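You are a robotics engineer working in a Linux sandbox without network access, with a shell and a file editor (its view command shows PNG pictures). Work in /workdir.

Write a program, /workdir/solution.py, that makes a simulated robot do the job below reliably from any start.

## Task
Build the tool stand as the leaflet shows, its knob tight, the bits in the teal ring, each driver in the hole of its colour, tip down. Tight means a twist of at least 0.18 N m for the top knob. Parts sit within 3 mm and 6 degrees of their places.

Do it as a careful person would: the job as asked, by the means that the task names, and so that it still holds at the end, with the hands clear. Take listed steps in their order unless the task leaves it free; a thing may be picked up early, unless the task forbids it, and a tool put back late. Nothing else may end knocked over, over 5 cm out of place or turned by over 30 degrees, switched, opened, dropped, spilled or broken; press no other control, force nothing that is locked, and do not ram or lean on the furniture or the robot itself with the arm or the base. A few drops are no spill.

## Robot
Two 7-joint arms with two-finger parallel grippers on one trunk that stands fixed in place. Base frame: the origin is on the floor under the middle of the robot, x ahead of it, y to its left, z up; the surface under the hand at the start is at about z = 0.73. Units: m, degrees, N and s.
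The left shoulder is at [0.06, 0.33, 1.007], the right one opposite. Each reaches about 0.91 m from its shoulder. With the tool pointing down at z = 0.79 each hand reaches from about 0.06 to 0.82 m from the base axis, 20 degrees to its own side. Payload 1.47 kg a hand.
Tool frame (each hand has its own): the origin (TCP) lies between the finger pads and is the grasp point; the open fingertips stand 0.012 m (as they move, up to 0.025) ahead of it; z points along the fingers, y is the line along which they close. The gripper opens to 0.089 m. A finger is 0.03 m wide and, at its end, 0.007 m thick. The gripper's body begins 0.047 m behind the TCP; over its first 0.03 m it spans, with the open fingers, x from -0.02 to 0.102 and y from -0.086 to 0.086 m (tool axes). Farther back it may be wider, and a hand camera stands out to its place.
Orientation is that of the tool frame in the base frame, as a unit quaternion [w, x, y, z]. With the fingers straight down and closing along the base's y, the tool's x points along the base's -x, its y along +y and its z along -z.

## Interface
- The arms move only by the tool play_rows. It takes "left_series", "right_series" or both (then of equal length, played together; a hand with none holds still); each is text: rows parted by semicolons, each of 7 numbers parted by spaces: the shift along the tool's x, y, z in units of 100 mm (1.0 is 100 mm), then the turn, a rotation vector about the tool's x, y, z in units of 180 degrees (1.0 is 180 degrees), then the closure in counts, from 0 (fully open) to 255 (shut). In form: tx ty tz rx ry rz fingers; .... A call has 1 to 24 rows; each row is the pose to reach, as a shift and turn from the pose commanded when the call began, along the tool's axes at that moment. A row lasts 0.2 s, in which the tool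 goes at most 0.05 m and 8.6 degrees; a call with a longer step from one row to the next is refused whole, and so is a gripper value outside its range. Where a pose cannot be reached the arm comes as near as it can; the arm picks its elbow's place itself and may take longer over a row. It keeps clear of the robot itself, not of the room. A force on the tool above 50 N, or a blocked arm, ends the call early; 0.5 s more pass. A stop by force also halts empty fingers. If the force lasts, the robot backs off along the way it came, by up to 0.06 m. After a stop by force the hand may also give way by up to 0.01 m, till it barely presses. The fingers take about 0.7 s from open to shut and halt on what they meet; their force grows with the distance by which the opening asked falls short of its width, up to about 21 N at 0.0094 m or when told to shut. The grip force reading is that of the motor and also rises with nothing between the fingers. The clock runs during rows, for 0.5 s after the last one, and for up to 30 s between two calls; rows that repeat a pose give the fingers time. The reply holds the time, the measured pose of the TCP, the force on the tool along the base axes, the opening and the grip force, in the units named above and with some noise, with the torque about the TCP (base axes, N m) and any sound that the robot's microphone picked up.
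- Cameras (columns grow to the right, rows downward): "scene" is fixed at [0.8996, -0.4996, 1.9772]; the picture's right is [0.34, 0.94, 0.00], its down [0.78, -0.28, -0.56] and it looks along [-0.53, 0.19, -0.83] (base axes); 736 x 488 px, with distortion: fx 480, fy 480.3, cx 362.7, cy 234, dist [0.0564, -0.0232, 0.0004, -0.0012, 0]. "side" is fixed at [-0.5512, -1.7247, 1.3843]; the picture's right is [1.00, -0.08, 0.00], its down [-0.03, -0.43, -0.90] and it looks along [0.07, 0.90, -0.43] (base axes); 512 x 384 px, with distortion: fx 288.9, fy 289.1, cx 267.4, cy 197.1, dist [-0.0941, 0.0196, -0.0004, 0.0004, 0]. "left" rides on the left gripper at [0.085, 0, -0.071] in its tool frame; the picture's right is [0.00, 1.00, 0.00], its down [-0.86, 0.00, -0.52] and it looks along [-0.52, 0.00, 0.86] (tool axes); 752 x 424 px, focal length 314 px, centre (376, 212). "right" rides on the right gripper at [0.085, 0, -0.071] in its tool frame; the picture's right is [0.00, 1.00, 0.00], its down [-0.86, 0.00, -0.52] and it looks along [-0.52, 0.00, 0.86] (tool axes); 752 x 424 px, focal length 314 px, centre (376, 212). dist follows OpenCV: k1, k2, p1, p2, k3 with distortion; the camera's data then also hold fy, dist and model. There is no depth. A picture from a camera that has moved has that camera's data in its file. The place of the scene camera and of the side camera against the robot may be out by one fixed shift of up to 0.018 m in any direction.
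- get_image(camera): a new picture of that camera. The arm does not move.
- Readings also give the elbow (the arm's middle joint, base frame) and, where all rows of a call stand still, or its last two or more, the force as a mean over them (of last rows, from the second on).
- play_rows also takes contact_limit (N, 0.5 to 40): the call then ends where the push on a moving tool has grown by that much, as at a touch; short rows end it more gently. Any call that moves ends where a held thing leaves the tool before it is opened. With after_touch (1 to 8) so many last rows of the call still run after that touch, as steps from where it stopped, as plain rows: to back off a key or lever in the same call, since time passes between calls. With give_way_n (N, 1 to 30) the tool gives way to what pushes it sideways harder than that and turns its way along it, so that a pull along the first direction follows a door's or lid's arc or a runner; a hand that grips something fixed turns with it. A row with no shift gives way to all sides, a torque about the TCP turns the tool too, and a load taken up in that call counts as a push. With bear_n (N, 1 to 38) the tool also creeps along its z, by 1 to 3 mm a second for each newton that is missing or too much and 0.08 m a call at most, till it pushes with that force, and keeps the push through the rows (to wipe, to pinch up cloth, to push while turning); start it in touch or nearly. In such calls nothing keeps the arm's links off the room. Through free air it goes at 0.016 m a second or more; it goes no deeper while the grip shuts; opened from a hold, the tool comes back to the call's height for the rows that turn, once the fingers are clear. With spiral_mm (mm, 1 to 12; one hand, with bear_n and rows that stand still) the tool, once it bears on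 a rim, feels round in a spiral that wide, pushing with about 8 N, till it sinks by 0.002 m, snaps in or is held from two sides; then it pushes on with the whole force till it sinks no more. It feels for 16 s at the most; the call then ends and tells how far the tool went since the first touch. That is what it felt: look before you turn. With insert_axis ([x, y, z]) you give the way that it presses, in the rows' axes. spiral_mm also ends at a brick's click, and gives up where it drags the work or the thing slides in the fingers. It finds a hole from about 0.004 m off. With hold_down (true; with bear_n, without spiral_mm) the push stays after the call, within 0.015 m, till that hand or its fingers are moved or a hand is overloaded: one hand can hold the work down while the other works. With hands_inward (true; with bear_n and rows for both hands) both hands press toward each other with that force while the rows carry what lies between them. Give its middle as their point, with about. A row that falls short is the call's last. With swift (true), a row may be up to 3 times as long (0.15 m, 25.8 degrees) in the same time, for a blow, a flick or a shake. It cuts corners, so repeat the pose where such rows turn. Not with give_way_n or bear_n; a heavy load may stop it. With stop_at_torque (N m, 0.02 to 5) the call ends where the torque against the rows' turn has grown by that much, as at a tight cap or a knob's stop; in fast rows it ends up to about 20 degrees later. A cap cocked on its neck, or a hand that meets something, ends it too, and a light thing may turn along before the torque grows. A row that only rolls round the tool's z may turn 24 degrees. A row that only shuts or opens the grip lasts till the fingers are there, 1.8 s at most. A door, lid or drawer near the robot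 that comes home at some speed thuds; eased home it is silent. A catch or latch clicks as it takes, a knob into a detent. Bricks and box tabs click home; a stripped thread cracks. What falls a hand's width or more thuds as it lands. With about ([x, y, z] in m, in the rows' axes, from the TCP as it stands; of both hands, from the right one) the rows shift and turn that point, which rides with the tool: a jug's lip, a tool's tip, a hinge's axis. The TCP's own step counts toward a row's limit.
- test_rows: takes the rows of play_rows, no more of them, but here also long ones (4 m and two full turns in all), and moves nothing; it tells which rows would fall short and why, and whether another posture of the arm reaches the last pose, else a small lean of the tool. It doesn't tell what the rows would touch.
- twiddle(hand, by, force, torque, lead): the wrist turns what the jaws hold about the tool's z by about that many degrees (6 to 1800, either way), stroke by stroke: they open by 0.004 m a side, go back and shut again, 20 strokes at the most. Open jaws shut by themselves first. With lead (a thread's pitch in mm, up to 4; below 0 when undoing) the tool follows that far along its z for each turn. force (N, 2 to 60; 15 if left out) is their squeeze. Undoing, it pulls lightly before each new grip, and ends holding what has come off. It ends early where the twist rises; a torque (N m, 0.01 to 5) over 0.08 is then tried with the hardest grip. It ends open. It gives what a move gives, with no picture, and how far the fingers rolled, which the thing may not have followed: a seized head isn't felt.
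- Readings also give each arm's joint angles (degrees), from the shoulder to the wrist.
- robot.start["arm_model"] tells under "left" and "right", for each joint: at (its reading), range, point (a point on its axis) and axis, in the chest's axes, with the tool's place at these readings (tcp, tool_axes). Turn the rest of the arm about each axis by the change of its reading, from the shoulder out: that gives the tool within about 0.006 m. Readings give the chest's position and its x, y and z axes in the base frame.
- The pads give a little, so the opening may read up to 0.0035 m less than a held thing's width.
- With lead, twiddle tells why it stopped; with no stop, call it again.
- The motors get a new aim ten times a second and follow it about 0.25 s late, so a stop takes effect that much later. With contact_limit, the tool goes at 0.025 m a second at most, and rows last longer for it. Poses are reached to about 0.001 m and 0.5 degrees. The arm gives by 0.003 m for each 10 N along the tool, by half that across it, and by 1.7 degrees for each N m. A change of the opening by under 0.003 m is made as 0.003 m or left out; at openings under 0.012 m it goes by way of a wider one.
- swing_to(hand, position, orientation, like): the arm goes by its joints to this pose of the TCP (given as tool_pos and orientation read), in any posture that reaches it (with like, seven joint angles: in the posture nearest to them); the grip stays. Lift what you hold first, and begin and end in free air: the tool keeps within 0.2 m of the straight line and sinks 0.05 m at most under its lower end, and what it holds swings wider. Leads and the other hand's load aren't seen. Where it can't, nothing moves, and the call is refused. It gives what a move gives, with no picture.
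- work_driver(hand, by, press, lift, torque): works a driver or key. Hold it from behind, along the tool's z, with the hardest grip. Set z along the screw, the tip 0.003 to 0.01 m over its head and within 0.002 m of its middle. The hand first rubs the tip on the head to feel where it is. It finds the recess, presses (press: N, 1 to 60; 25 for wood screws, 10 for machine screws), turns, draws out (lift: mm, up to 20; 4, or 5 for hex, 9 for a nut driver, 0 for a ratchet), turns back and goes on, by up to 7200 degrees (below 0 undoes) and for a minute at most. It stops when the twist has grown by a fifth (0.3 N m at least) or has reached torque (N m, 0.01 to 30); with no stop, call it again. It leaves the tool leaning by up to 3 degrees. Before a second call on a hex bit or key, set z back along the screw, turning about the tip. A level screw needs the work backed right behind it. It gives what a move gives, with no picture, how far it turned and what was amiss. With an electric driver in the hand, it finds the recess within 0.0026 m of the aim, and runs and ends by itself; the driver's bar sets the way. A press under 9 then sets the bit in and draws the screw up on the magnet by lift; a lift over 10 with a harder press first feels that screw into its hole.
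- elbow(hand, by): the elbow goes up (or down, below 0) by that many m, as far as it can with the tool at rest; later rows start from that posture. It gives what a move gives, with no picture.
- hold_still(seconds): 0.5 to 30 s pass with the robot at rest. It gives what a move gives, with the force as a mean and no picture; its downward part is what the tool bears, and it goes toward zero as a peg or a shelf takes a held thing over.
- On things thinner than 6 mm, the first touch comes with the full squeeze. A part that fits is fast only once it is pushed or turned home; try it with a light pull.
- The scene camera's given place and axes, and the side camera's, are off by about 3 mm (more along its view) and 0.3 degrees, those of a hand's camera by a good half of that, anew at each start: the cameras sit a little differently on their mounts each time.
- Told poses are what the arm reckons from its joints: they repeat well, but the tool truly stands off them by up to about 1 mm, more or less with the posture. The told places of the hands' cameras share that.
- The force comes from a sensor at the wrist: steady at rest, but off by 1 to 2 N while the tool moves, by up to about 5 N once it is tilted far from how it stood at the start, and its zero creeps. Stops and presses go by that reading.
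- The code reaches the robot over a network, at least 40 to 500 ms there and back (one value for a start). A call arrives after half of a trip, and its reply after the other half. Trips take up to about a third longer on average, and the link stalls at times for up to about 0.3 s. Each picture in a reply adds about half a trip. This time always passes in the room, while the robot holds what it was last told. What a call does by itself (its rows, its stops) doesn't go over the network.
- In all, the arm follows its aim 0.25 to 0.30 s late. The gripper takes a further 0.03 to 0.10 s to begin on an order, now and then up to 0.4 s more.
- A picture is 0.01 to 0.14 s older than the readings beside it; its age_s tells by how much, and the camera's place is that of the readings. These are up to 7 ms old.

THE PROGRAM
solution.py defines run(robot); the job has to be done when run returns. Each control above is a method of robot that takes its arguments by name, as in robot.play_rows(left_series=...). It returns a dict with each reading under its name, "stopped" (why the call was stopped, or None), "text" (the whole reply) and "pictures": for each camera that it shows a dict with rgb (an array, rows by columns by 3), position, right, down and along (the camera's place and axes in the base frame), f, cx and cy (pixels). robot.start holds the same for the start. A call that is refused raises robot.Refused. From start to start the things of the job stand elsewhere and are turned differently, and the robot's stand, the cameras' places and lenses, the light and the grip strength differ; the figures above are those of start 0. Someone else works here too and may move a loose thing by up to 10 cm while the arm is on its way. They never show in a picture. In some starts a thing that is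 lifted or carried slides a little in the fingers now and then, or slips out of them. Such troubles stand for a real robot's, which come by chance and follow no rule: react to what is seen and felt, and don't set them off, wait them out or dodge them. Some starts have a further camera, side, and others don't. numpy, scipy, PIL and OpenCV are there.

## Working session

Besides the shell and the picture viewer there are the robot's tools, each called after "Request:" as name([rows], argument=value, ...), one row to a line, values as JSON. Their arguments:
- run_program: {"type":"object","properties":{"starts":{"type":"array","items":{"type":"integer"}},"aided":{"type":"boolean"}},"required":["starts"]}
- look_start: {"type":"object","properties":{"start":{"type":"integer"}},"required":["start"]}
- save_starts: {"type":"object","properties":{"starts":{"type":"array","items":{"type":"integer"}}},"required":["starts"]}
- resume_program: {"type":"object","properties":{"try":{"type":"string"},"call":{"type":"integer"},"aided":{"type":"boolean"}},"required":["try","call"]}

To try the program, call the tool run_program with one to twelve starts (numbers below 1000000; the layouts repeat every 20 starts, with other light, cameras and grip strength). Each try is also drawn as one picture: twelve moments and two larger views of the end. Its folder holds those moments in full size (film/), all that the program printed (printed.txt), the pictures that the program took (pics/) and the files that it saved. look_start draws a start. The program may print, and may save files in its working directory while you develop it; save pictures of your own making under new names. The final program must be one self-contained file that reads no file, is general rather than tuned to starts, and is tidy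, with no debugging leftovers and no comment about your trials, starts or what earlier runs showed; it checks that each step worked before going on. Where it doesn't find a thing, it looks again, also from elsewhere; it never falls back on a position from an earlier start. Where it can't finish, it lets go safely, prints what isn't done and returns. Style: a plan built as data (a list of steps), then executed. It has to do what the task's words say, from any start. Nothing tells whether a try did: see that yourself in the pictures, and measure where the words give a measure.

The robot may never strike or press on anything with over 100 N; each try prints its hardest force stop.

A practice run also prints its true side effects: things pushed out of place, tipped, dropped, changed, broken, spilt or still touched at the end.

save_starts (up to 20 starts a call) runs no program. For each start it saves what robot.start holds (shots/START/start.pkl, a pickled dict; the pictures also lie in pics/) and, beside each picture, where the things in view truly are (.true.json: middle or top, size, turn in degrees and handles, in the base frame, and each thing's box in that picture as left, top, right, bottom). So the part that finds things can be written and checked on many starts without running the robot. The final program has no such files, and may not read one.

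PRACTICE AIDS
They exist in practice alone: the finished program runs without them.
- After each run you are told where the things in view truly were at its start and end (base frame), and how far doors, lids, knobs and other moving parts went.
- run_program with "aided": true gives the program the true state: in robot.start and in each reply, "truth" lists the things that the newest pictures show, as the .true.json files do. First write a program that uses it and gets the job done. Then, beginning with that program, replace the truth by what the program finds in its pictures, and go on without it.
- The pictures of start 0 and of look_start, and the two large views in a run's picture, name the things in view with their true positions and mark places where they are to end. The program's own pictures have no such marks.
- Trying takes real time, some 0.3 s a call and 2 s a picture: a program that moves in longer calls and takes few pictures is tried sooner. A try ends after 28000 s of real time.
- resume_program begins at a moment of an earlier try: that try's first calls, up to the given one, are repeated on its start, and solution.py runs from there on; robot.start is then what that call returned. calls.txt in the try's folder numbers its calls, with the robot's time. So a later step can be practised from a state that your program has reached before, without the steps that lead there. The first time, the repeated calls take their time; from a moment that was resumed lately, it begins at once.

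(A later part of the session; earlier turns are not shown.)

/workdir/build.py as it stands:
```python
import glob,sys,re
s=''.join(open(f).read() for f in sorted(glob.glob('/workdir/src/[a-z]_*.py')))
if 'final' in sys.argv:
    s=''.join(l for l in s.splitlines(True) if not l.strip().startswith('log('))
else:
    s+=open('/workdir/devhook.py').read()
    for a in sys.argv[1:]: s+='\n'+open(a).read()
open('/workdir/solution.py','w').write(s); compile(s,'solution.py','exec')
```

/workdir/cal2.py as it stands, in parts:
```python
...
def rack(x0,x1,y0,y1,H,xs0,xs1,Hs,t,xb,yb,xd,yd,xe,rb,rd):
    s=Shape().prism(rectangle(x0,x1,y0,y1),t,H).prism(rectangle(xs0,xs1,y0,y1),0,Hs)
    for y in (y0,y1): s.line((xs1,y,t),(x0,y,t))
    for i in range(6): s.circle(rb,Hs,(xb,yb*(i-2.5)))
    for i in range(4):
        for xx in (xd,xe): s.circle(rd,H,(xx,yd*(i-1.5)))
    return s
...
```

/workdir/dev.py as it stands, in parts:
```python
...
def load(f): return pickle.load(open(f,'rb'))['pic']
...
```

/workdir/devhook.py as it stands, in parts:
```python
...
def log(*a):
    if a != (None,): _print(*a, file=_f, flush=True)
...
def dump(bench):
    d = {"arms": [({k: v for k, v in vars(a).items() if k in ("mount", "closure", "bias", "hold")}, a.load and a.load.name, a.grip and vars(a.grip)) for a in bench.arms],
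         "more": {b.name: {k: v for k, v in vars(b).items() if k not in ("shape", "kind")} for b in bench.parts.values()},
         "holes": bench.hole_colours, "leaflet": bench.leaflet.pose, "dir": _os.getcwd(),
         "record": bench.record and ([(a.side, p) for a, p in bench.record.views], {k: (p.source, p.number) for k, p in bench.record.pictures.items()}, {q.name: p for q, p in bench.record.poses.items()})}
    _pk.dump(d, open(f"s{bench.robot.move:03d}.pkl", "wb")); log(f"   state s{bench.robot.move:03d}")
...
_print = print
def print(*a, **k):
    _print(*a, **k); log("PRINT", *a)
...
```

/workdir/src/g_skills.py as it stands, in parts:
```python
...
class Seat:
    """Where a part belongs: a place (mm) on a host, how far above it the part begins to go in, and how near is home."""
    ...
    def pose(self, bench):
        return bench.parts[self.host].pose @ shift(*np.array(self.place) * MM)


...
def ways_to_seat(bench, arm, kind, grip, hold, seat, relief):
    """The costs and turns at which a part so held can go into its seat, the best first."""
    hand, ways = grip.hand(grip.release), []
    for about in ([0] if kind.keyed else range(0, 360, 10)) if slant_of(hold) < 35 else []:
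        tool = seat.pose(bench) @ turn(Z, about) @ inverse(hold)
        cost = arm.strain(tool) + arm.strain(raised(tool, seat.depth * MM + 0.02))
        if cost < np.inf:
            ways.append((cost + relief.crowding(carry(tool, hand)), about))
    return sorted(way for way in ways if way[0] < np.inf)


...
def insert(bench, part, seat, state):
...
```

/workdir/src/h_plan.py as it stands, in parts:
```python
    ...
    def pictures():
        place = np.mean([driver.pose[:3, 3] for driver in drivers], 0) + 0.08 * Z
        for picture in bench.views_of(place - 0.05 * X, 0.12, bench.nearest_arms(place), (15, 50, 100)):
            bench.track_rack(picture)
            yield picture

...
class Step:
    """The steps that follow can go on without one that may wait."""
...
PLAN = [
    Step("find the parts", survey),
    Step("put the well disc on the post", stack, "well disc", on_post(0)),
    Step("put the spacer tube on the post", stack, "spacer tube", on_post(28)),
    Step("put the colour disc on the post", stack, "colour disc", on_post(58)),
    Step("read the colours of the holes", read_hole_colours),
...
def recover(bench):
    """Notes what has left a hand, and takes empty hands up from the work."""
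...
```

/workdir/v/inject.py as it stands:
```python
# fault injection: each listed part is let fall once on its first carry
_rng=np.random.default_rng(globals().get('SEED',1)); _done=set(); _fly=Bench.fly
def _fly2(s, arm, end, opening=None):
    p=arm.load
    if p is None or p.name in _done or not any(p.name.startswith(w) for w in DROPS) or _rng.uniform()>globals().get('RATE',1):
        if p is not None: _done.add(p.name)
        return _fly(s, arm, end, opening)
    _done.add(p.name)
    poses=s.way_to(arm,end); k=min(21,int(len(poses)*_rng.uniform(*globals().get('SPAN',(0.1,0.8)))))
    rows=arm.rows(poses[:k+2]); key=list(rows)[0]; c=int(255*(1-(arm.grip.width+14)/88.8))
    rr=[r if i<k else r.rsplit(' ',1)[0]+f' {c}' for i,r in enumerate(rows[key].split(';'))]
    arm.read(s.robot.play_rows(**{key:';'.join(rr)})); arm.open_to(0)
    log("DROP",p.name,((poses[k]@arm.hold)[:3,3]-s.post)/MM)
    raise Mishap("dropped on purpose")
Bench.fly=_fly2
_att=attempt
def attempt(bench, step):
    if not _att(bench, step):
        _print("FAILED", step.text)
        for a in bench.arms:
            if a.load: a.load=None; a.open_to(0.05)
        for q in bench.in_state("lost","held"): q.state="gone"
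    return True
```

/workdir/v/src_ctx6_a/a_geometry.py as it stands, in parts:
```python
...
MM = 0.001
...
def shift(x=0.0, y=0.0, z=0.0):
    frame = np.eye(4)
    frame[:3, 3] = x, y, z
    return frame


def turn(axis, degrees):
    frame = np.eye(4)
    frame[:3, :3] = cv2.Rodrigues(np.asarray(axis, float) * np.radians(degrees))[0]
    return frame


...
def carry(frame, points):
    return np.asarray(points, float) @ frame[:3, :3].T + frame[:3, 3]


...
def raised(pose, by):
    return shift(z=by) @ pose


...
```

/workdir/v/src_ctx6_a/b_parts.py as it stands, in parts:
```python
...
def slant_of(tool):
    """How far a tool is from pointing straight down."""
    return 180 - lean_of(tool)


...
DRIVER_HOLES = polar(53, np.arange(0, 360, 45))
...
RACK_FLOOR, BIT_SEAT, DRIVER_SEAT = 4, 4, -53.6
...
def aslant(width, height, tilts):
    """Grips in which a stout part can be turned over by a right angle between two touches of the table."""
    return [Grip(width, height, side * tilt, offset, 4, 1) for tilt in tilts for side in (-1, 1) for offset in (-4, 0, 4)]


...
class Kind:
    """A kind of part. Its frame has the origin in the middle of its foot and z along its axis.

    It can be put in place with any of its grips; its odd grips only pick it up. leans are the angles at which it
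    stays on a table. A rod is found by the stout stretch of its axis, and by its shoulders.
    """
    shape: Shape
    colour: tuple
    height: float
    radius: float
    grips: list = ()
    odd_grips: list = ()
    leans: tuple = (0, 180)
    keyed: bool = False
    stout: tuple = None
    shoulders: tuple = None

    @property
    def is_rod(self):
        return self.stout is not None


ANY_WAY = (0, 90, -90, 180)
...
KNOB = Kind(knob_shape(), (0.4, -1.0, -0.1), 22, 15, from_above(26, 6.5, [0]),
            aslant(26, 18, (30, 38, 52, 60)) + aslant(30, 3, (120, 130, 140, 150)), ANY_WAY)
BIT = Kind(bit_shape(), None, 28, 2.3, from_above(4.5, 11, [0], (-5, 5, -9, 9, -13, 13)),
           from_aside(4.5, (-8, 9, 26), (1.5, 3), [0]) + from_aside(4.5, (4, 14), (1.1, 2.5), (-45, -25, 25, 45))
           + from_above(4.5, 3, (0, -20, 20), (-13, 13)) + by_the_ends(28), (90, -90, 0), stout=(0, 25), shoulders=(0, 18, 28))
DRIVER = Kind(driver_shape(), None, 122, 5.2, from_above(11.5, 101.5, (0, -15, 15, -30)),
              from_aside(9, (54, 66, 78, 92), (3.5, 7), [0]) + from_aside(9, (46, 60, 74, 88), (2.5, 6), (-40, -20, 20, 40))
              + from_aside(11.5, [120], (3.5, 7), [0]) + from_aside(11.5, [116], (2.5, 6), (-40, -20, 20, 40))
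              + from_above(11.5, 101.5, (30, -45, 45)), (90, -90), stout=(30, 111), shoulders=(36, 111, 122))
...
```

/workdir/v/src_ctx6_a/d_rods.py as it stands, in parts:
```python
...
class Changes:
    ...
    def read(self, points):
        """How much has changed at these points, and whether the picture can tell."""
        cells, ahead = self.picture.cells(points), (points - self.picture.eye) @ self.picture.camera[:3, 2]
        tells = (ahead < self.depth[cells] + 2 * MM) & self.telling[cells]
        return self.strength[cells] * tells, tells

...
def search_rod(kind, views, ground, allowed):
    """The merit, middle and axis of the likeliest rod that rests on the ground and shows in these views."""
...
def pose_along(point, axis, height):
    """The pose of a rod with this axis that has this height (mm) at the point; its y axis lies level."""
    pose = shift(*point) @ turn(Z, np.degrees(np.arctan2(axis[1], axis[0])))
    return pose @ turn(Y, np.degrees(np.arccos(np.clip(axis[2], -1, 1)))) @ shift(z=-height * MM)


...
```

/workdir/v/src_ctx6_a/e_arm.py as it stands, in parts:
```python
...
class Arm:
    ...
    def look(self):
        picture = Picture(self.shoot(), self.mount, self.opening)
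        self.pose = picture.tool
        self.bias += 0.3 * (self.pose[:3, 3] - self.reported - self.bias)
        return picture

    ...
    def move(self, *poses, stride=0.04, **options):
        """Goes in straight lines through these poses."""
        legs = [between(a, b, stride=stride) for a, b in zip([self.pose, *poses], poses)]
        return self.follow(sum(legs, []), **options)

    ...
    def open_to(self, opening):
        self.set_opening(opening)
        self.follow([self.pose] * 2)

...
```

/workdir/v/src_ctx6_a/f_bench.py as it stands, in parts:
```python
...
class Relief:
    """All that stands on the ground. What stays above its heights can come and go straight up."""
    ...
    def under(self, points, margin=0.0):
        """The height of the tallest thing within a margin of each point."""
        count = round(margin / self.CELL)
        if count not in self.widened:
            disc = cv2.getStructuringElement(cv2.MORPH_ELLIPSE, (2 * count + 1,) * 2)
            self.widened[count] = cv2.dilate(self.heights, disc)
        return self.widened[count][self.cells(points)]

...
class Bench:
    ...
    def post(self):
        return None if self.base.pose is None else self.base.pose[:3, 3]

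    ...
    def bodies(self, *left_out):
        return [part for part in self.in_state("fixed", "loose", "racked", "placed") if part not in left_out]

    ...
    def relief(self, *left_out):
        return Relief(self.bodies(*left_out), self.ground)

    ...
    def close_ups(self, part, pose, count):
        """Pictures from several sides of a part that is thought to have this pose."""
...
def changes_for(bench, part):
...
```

View /workdir/v/o.png

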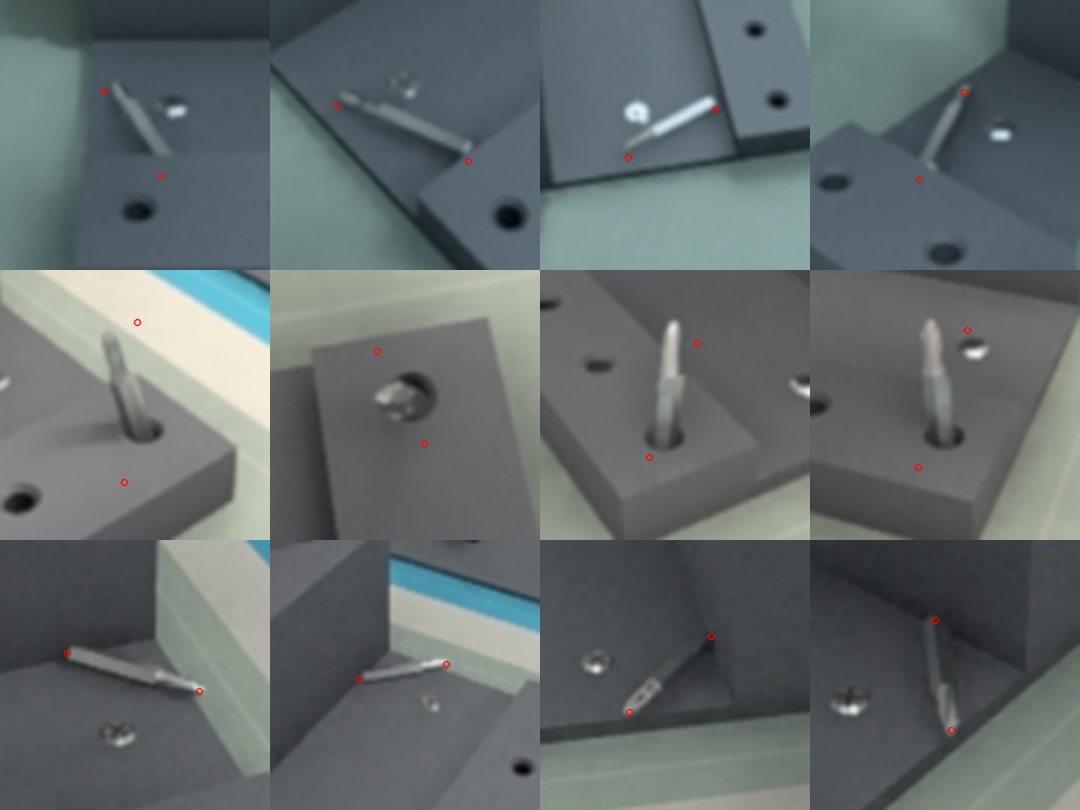

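```bash
cd /workdir && grep -c "^CLOSER bit" runs/*/log.txt | grep -v ":0" | tr '\n' ' '; echo; grep -c "^CLOSER dri" runs/*/log.txt | grep -v ":0"| tr '\n' ' '; echo; ls v/*.py | tr '\n' ' '; python3 - <<'E'
import pickle,glob
for n in (318,322,325,329):
    d=pickle.load(open(f'runs/023_start4/p{n}.pkl','rb'))
    print(n,len(d['truth']),[t for t in d['truth'] if 'spare' in t['name'] and t['tilt']>30])
print(d.keys(), d['pic'].keys())
E
grep -h "^CLOSER" runs/018_start11/log.txt runs/020_start7/log.txt runs/017_start6/log.txt | head -5
```

```text
runs/016_start5/log.txt:9 runs/017_start6/log.txt:11 runs/018_start11/log.txt:5 runs/018_start12/log.txt:3 runs/018_start14/log.txt:1 runs/023_start17/log.txt:17 runs/023_start2/log.txt:17 runs/023_start4/log.txt:17 runs/023_start6/log.txt:1 
runs/016_start5/log.txt:1 runs/017_start6/log.txt:7 
v/drop.py v/f1.py v/f2.py v/held.py v/inject.py v/k1.py v/k2.py v/k3.py v/k4.py v/lf.py v/lf2.py v/m1.py v/s1.py v/s2.py v/s3.py v/s4.py v/slide.py v/t_cl.py v/t_hold.py v/t_views.py v/tilts.py v/x.py 318 16 [{'name': 'spare bit', 'centre': [0.527, -0.183, 0.736], 'size': [0.004, 0.004, 0.028], 'yaw': -68.0, 'tilt': 90, 'foot_top_z': [0.733, 0.739]}]
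322 16 [{'name': 'spare bit', 'centre': [0.527, -0.183, 0.736], 'size': [0.004, 0.004, 0.028], 'yaw': -68.0, 'tilt': 90, 'foot_top_z': [0.733, 0.739]}]
325 16 [{'name': 'spare bit', 'centre': [0.527, -0.183, 0.736], 'size': [0.004, 0.004, 0.028], 'yaw': -68.0, 'tilt': 90, 'foot_top_z': [0.733, 0.739]}]
329 16 [{'name': 'spare bit', 'centre': [0.527, -0.183, 0.736], 'size': [0.004, 0.004, 0.028], 'yaw': -68.0, 'tilt': 90, 'foot_top_z': [0.733, 0.739]}]
dict_keys(['pic', 'opening', 'mount', 'side', 'truth', 'world', 'colours', 'hold', 'load']) dict_keys(['position', 'right', 'down', 'along', 'f', 'cx', 'cy', 'age_s', 'rgb'])
CLOSER bit 3 [314, 319, 323, 328] [0.4256, -0.0813, 0.7362] [-0.702, 0.704, -0.107]
CLOSER bit 3 [379, 384, 388, 394] [0.2742, -0.0473, 0.7307] [-0.966, 0.256, 0.023]
CLOSER bit 3 [485, 489, 492, 495] [0.3751, 0.3255, 0.7312] [0.921, 0.388, -0.026]
CLOSER bit 1 [594, 598, 602, 607] [0.4066, 0.1063, 0.8453] [-0.028, 0.281, 0.959]
CLOSER bit 1 [646, 651, 654, 658] [0.4061, 0.1074, 0.8479] [-0.009, 0.188, 0.982]
```

```bash
cd /workdir && W=150 ./lg.sh 023_start0 "== screw" "== read" | tail -14 && python3 - <<'E'
p='src/b_parts.py'; s=open(p).read()
s=s.replace('''    It can be put in place with any of its grips; its odd grips only pick it up. leans are the angles at which it
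    stays on a table. A rod is found by the stout stretch of its axis, and by its shoulders.
''','''    It is put in place with one of its grips, the tool at most slant degrees off its axis; odd grips only pick it up.
    leans are the angles at which it stays on a table. A rod is found by the stout stretch of its axis.
''').replace("    keyed: bool = False\n","    keyed: bool = False\n    slant: float = 35\n")
s=s.replace("aslant(30, 3, (120, 130, 140, 150)), ANY_WAY)","aslant(30, 3, (120, 130, 140, 150)), ANY_WAY, slant=8)")
open(p,'w').write(s)
p='src/g_skills.py'; s=open(p).read()
s=s.replace("if slant_of(hold) < 35 else []","if slant_of(hold) < kind.slant else []")
open(p,'w').write(s)
E
cat > v/x.py <<'E'
STATE='023_start0/s%03d.pkl'%100; OFFSET=0
E
grep -n "state s" runs/023_start0/log.txt | sed -n 6,10p
```

```text
  fit ['base'] [ 0.   0.1  0.2  0.  -0.   0. ] 0.81 539
   #118 t226 play20 r [0.5907, 0.0101, 0.8876] o0.0269 F[0.5, -0.1, 0.7] J[25, 36, 10, 81, -7, 63, -124] row 11 : CONTACT
lower True [ 1.12 -0.56  5.31] [ 0.5 -0.1  0.7] [-0.01 -0.03  0.  ]
   #119 t290 twid1 r [0.5898, 0.01, 0.8831] o0.0406 F[-0.3, 0.0, 0.3] J[50, 38, -25, 80, 17, 66, 173]  fingers rolled: 1210.0 strokes: 7
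twist None
   #120 t348 twid1 r [0.5903, 0.0104, 0.8795] o0.0406 F[0.1, -0.1, 0.3] J[47, 38, -20, 81, 14, 64, 164]  fingers rolled: 890.0 strokes: 6
twist None
   #121 t368 twid1 r [0.5902, 0.0104, 0.8799] o0.0397 F[0.0, -0.1, 0.3] J[24, 37, 11, 80, -7, 64, 2] the twist at the wrist rose to the torque asked f
twist the twist at the wrist rose to the torque asked for
   #122 t369 play2 r [0.5903, 0.0103, 0.8799] o0.0336 F[-0.2, 0.1, 0.2] J[24, 37, 11, 80, -7, 64, 2] 
   #123 t371 play5 r [0.5901, 0.0106, 0.9253] o0.0336 F[-0.1, 0.1, 0.2] J[25, 35, 11, 76, -6, 70, 2] 
   #124 pic right 
  fit ['base'] [-0.8  0.1 -0.3  0.   0.  -0.7] 0.72 683
== read the colours of the drivers
133:   state s085
162:   state s105
191:   state s123
200:   state s127
222:   state s154
```

```bash
cd /workdir && cat > v/x.py <<'E'
STATE='023_start0/s105.pkl'; OFFSET=121
def exp(bench, step):
    arm=bench.arms[1]; r=bench.robot
    def tw(by,t,lead=1.0):
        rep=arm.read(r.twiddle(hand='right',by=by,force=15,torque=t,lead=np.copysign(lead,by)))
        _print(by,t,rep['stopped'],[l for l in rep['text'].split('\n') if 'roll' in l or 'strokes' in l or 'sound' in l],arm.pose[2,3].round(4),arm.opening,arm.force,arm.torque)
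    for t in (0.18,0.22,0.26,0.32): tw(30,t)
    for k in range(5):
        tw(-1800,0.6)
        if arm.opening<0.03: break
    arm.open_to(0)
    _print(arm.move(raised(arm.pose,0.02),stride=0.004,contact_limit=3),arm.opening,arm.force)
    bench.look(arm)
PLAN[:]=[Step("exp",exp)]
E
python3 build.py v/x.py
```

```text
(no output)
```

Request:
resume_program(try="023_start0", call=121, aided=true)

```text
start 0: the program ran to its end; ended at 778 s after 17 calls; force stops 0; side effects: wd knob is still touched; picture: runs/024_start0/film.png
truly, at the start (base frame, m): well disc middle [0.466, 0.246, 0.744], turned -86.0 degrees; spacer tube middle [0.497, -0.026, 0.745], turned 8.0 degrees; colour disc middle [0.635, 0.202, 0.741], turned -88.0 degrees; bit ring middle [0.423, -0.256, 0.741], turned -2.0 degrees; precision driver middle [0.664, -0.177, 0.795], turned -90.0 degrees; precision driver middle [0.626, -0.213, 0.795], turned -90.0 degrees; precision driver middle [0.664, -0.249, 0.795], turned -90.0 degrees; precision driver middle [0.626, -0.141, 0.795], turned -90.0 degrees; precision driver middle [0.626, -0.249, 0.795], turned -90.0 degrees; precision driver middle [0.664, -0.213, 0.795], turned -90.0 degrees; precision driver middle [0.626, -0.177, 0.795], turned -90.0 degrees; precision driver middle [0.664, -0.141, 0.795], turned -90.0 degrees; spare bit middle [0.548, -0.132, 0.748], turned -90.0 degrees; spare bit middle [0.548, -0.157, 0.748], turned -90.0 degrees; spare bit middle [0.548, -0.182, 0.748], turned -90.0 degrees; spare bit middle [0.548, -0.207, 0.748], turned -90.0 degrees
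truly, at the end (base frame, m): well disc middle [0.59, 0.009, 0.762], turned -80.0 degrees; spacer tube middle [0.59, 0.009, 0.791], turned 75.0 degrees; colour disc middle [0.59, 0.009, 0.817], turned -82.0 degrees; bit ring middle [0.59, 0.009, 0.839], turned -83.0 degrees; precision driver middle [0.664, -0.177, 0.795], turned -90.0 degrees; precision driver middle [0.626, -0.213, 0.795], turned -90.0 degrees; precision driver middle [0.664, -0.249, 0.795], turned -90.0 degrees; precision driver middle [0.626, -0.141, 0.795], turned -90.0 degrees; precision driver middle [0.626, -0.249, 0.795], turned -90.0 degrees; precision driver middle [0.664, -0.213, 0.795], turned -90.0 degrees; precision driver middle [0.626, -0.177, 0.795], turned -90.0 degrees; precision driver middle [0.664, -0.141, 0.795], turned -90.0 degrees; spare bit middle [0.548, -0.157, 0.748], turned -90.0 degrees; spare bit middle [0.548, -0.182, 0.748], turned -90.0 degrees; spare bit middle [0.548, -0.207, 0.748], turned -90.0 degrees; spare bit middle [0.548, -0.232, 0.748], turned -90.0 degrees
30 0.18 the twist at the wrist rose to the torque asked for ['fingers rolled: 1.0', 'strokes: 2'] 0.88 0.0406 [-0.1  0.1  0.3] [-0.01 -0.02  0.  ]
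30 0.22 the twist at the wrist rose to the torque asked for ['fingers rolled: 1.0', 'strokes: 2'] 0.88 0.0406 [0.  0.1 0.3] [-0.02 -0.01  0.  ]
30 0.26 the twist at the wrist rose to the torque asked for ['fingers rolled: 17.0', 'strokes: 2'] 0.8799 0.0406 [-0.2  0.1  0.4] [-0.01 -0.03  0.  ]
30 0.32 None ['fingers rolled: 30.0', 'strokes: 1'] 0.8798 0.0397 [-0.2  0.2  0.3] [-0.03 -0.03  0.01]
-1800 0.6 None ['fingers rolled: -950.0', 'strokes: 6'] 0.8844 0.0403 [-0.2  0.   0.4] [ 0.01 -0.03  0.01]
-1800 0.6 None ['fingers rolled: -900.0', 'strokes: 6'] 0.8875 0.0403 [-0.2  0.3  0.3] [-0.05 -0.03  0.  ]
-1800 0.6 None ['fingers rolled: -608.0', 'strokes: 6'] 0.8911 0.04 [-0.2  0.   0.4] [ 0.   -0.03  0.01]
-1800 0.6 None ['fingers rolled: -538.0', 'strokes: 10'] 0.8953 0.0406 [-0.2  0.   0.4] [ 0.   -0.05  0.01]
-1800 0.6 None ['fingers rolled: -538.0', 'strokes: 8'] 0.8977 0.0406 [-0.1  0.1  0.3] [-0.01 -0.03  0.01]
None 0.0269 [ 0.   0.2 -0.6]
```

```bash
cd /workdir && cat > v/collect.py <<'E'
DROPS=("bit","driver"); SPAN=(-0.12,0.95)
import time as _t
SEED=int(_t.time()*1000)%100000
E
sed -n '1,/^Bench.fly=_fly2/p' v/inject.py | sed 's/k=min(21,int(\(.*\)))$/k=max(0,min(21,int(\1)))/' >> v/collect.py && cat >> v/collect.py <<'E'
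def _unknown(bench, part, ns):
    known=[b.middle for b in bench.bodies(part)]
    for n in ns:
        for t in _pk.load(open(f"p{n:03d}.pkl","rb"))["truth"] or []:
            if ("spare" if part.kind is BIT else "driver") in t["name"] and min(np.linalg.norm(k-t["centre"]) for k in known)>0.005: return t
def collect(bench, step):
    part=bench.parts[step.part]
    try:
        insert(bench, part, step.seat, "placed"); return
    except Mishap: recover(bench)
    if part.state!="lost": return
    n0=bench.robot.n; views=changes_for(bench,part); last=part.pose
    t=_unknown(bench,part,[v.picture.number for v in views]); relief=Relief(bench.bodies())
    merit,middle,axis=search_rod(part.kind,views,lambda p:relief.under(p,2*MM),lambda p:np.all(np.abs(p[...,:2]-bench.post[:2]+(0.08,0))<(0.28,0.5),-1))
    st=np.mean(part.kind.stout)
    guess=pose_along(middle,axis,st) if middle is not None else bench.rack.pose@part.slot
    if t and np.linalg.norm(carry(guess,(0,0,st*MM))-t["centre"])>0.02:
        guess=pose_along(np.array(t["centre"]),carry(turn(Z,t["yaw"]+90)@turn(Y,t["tilt"]),Z),part.kind.height/2)
    if not t and merit<0.8: guess=bench.rack.pose@part.slot
    pics=bench.close_ups(part,guess,5)
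    t=t or _unknown(bench,part,[p.number for p in pics])
    _pk.dump({"name":part.name,"last":last,"tour":{k:v.picture.number for k,v in zip(sorted(bench.record.pictures,key=lambda k:bench.record.pictures[k].number),views)},
              "record":{k:p.number for k,p in bench.record.pictures.items()},"poses":{q.name:p for q,p in bench.record.poses.items()},
              "suspect":(merit,middle,axis),"guess":guess,"close":[p.number for p in pics],"truth":t,"leaflet":bench.leaflet.pose},open(f"c{n0:04d}.pkl","wb"))
    log("SAMPLE",part.name,round(merit,2),None if middle is None else middle/MM,t and (t["centre"],t["tilt"],t["yaw"]))
    if t and np.linalg.norm(carry(guess,(0,0,part.kind.height/2*MM))-t["centre"])<0.02: guess=shift(*t["centre"]-carry(guess,(0,0,part.kind.height/2*MM)))@guess
    part.pose,part.state=guess,"loose"
_k=[s.action for s in PLAN].index(fit_bit)
PLAN[:]=PLAN[:_k]+[Step(s.text,collect,s.part,s.seat,True) for s in PLAN if s.action is fit_bit]+[Step("note",note_bench,DRIVER)]+\
  [Step(f"driver {d}",collect,f"driver {d}",Seat("colour disc",(*DRIVER_HOLES[h],DRIVER_SEAT),60),True) for d,h in zip(_rng.permutation(8)[:2]+1,_rng.permutation(8))]
TRIES,ROUNDS=3,1
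E
grep -n "k=max" v/collect.py | cut -c1-200; python3 build.py v/collect.py
```

```text
12:    poses=s.way_to(arm,end); k=max(0,min(21,int(len(poses)*_rng.uniform(*globals().get('SPAN',(0.1,0.8))))))
```

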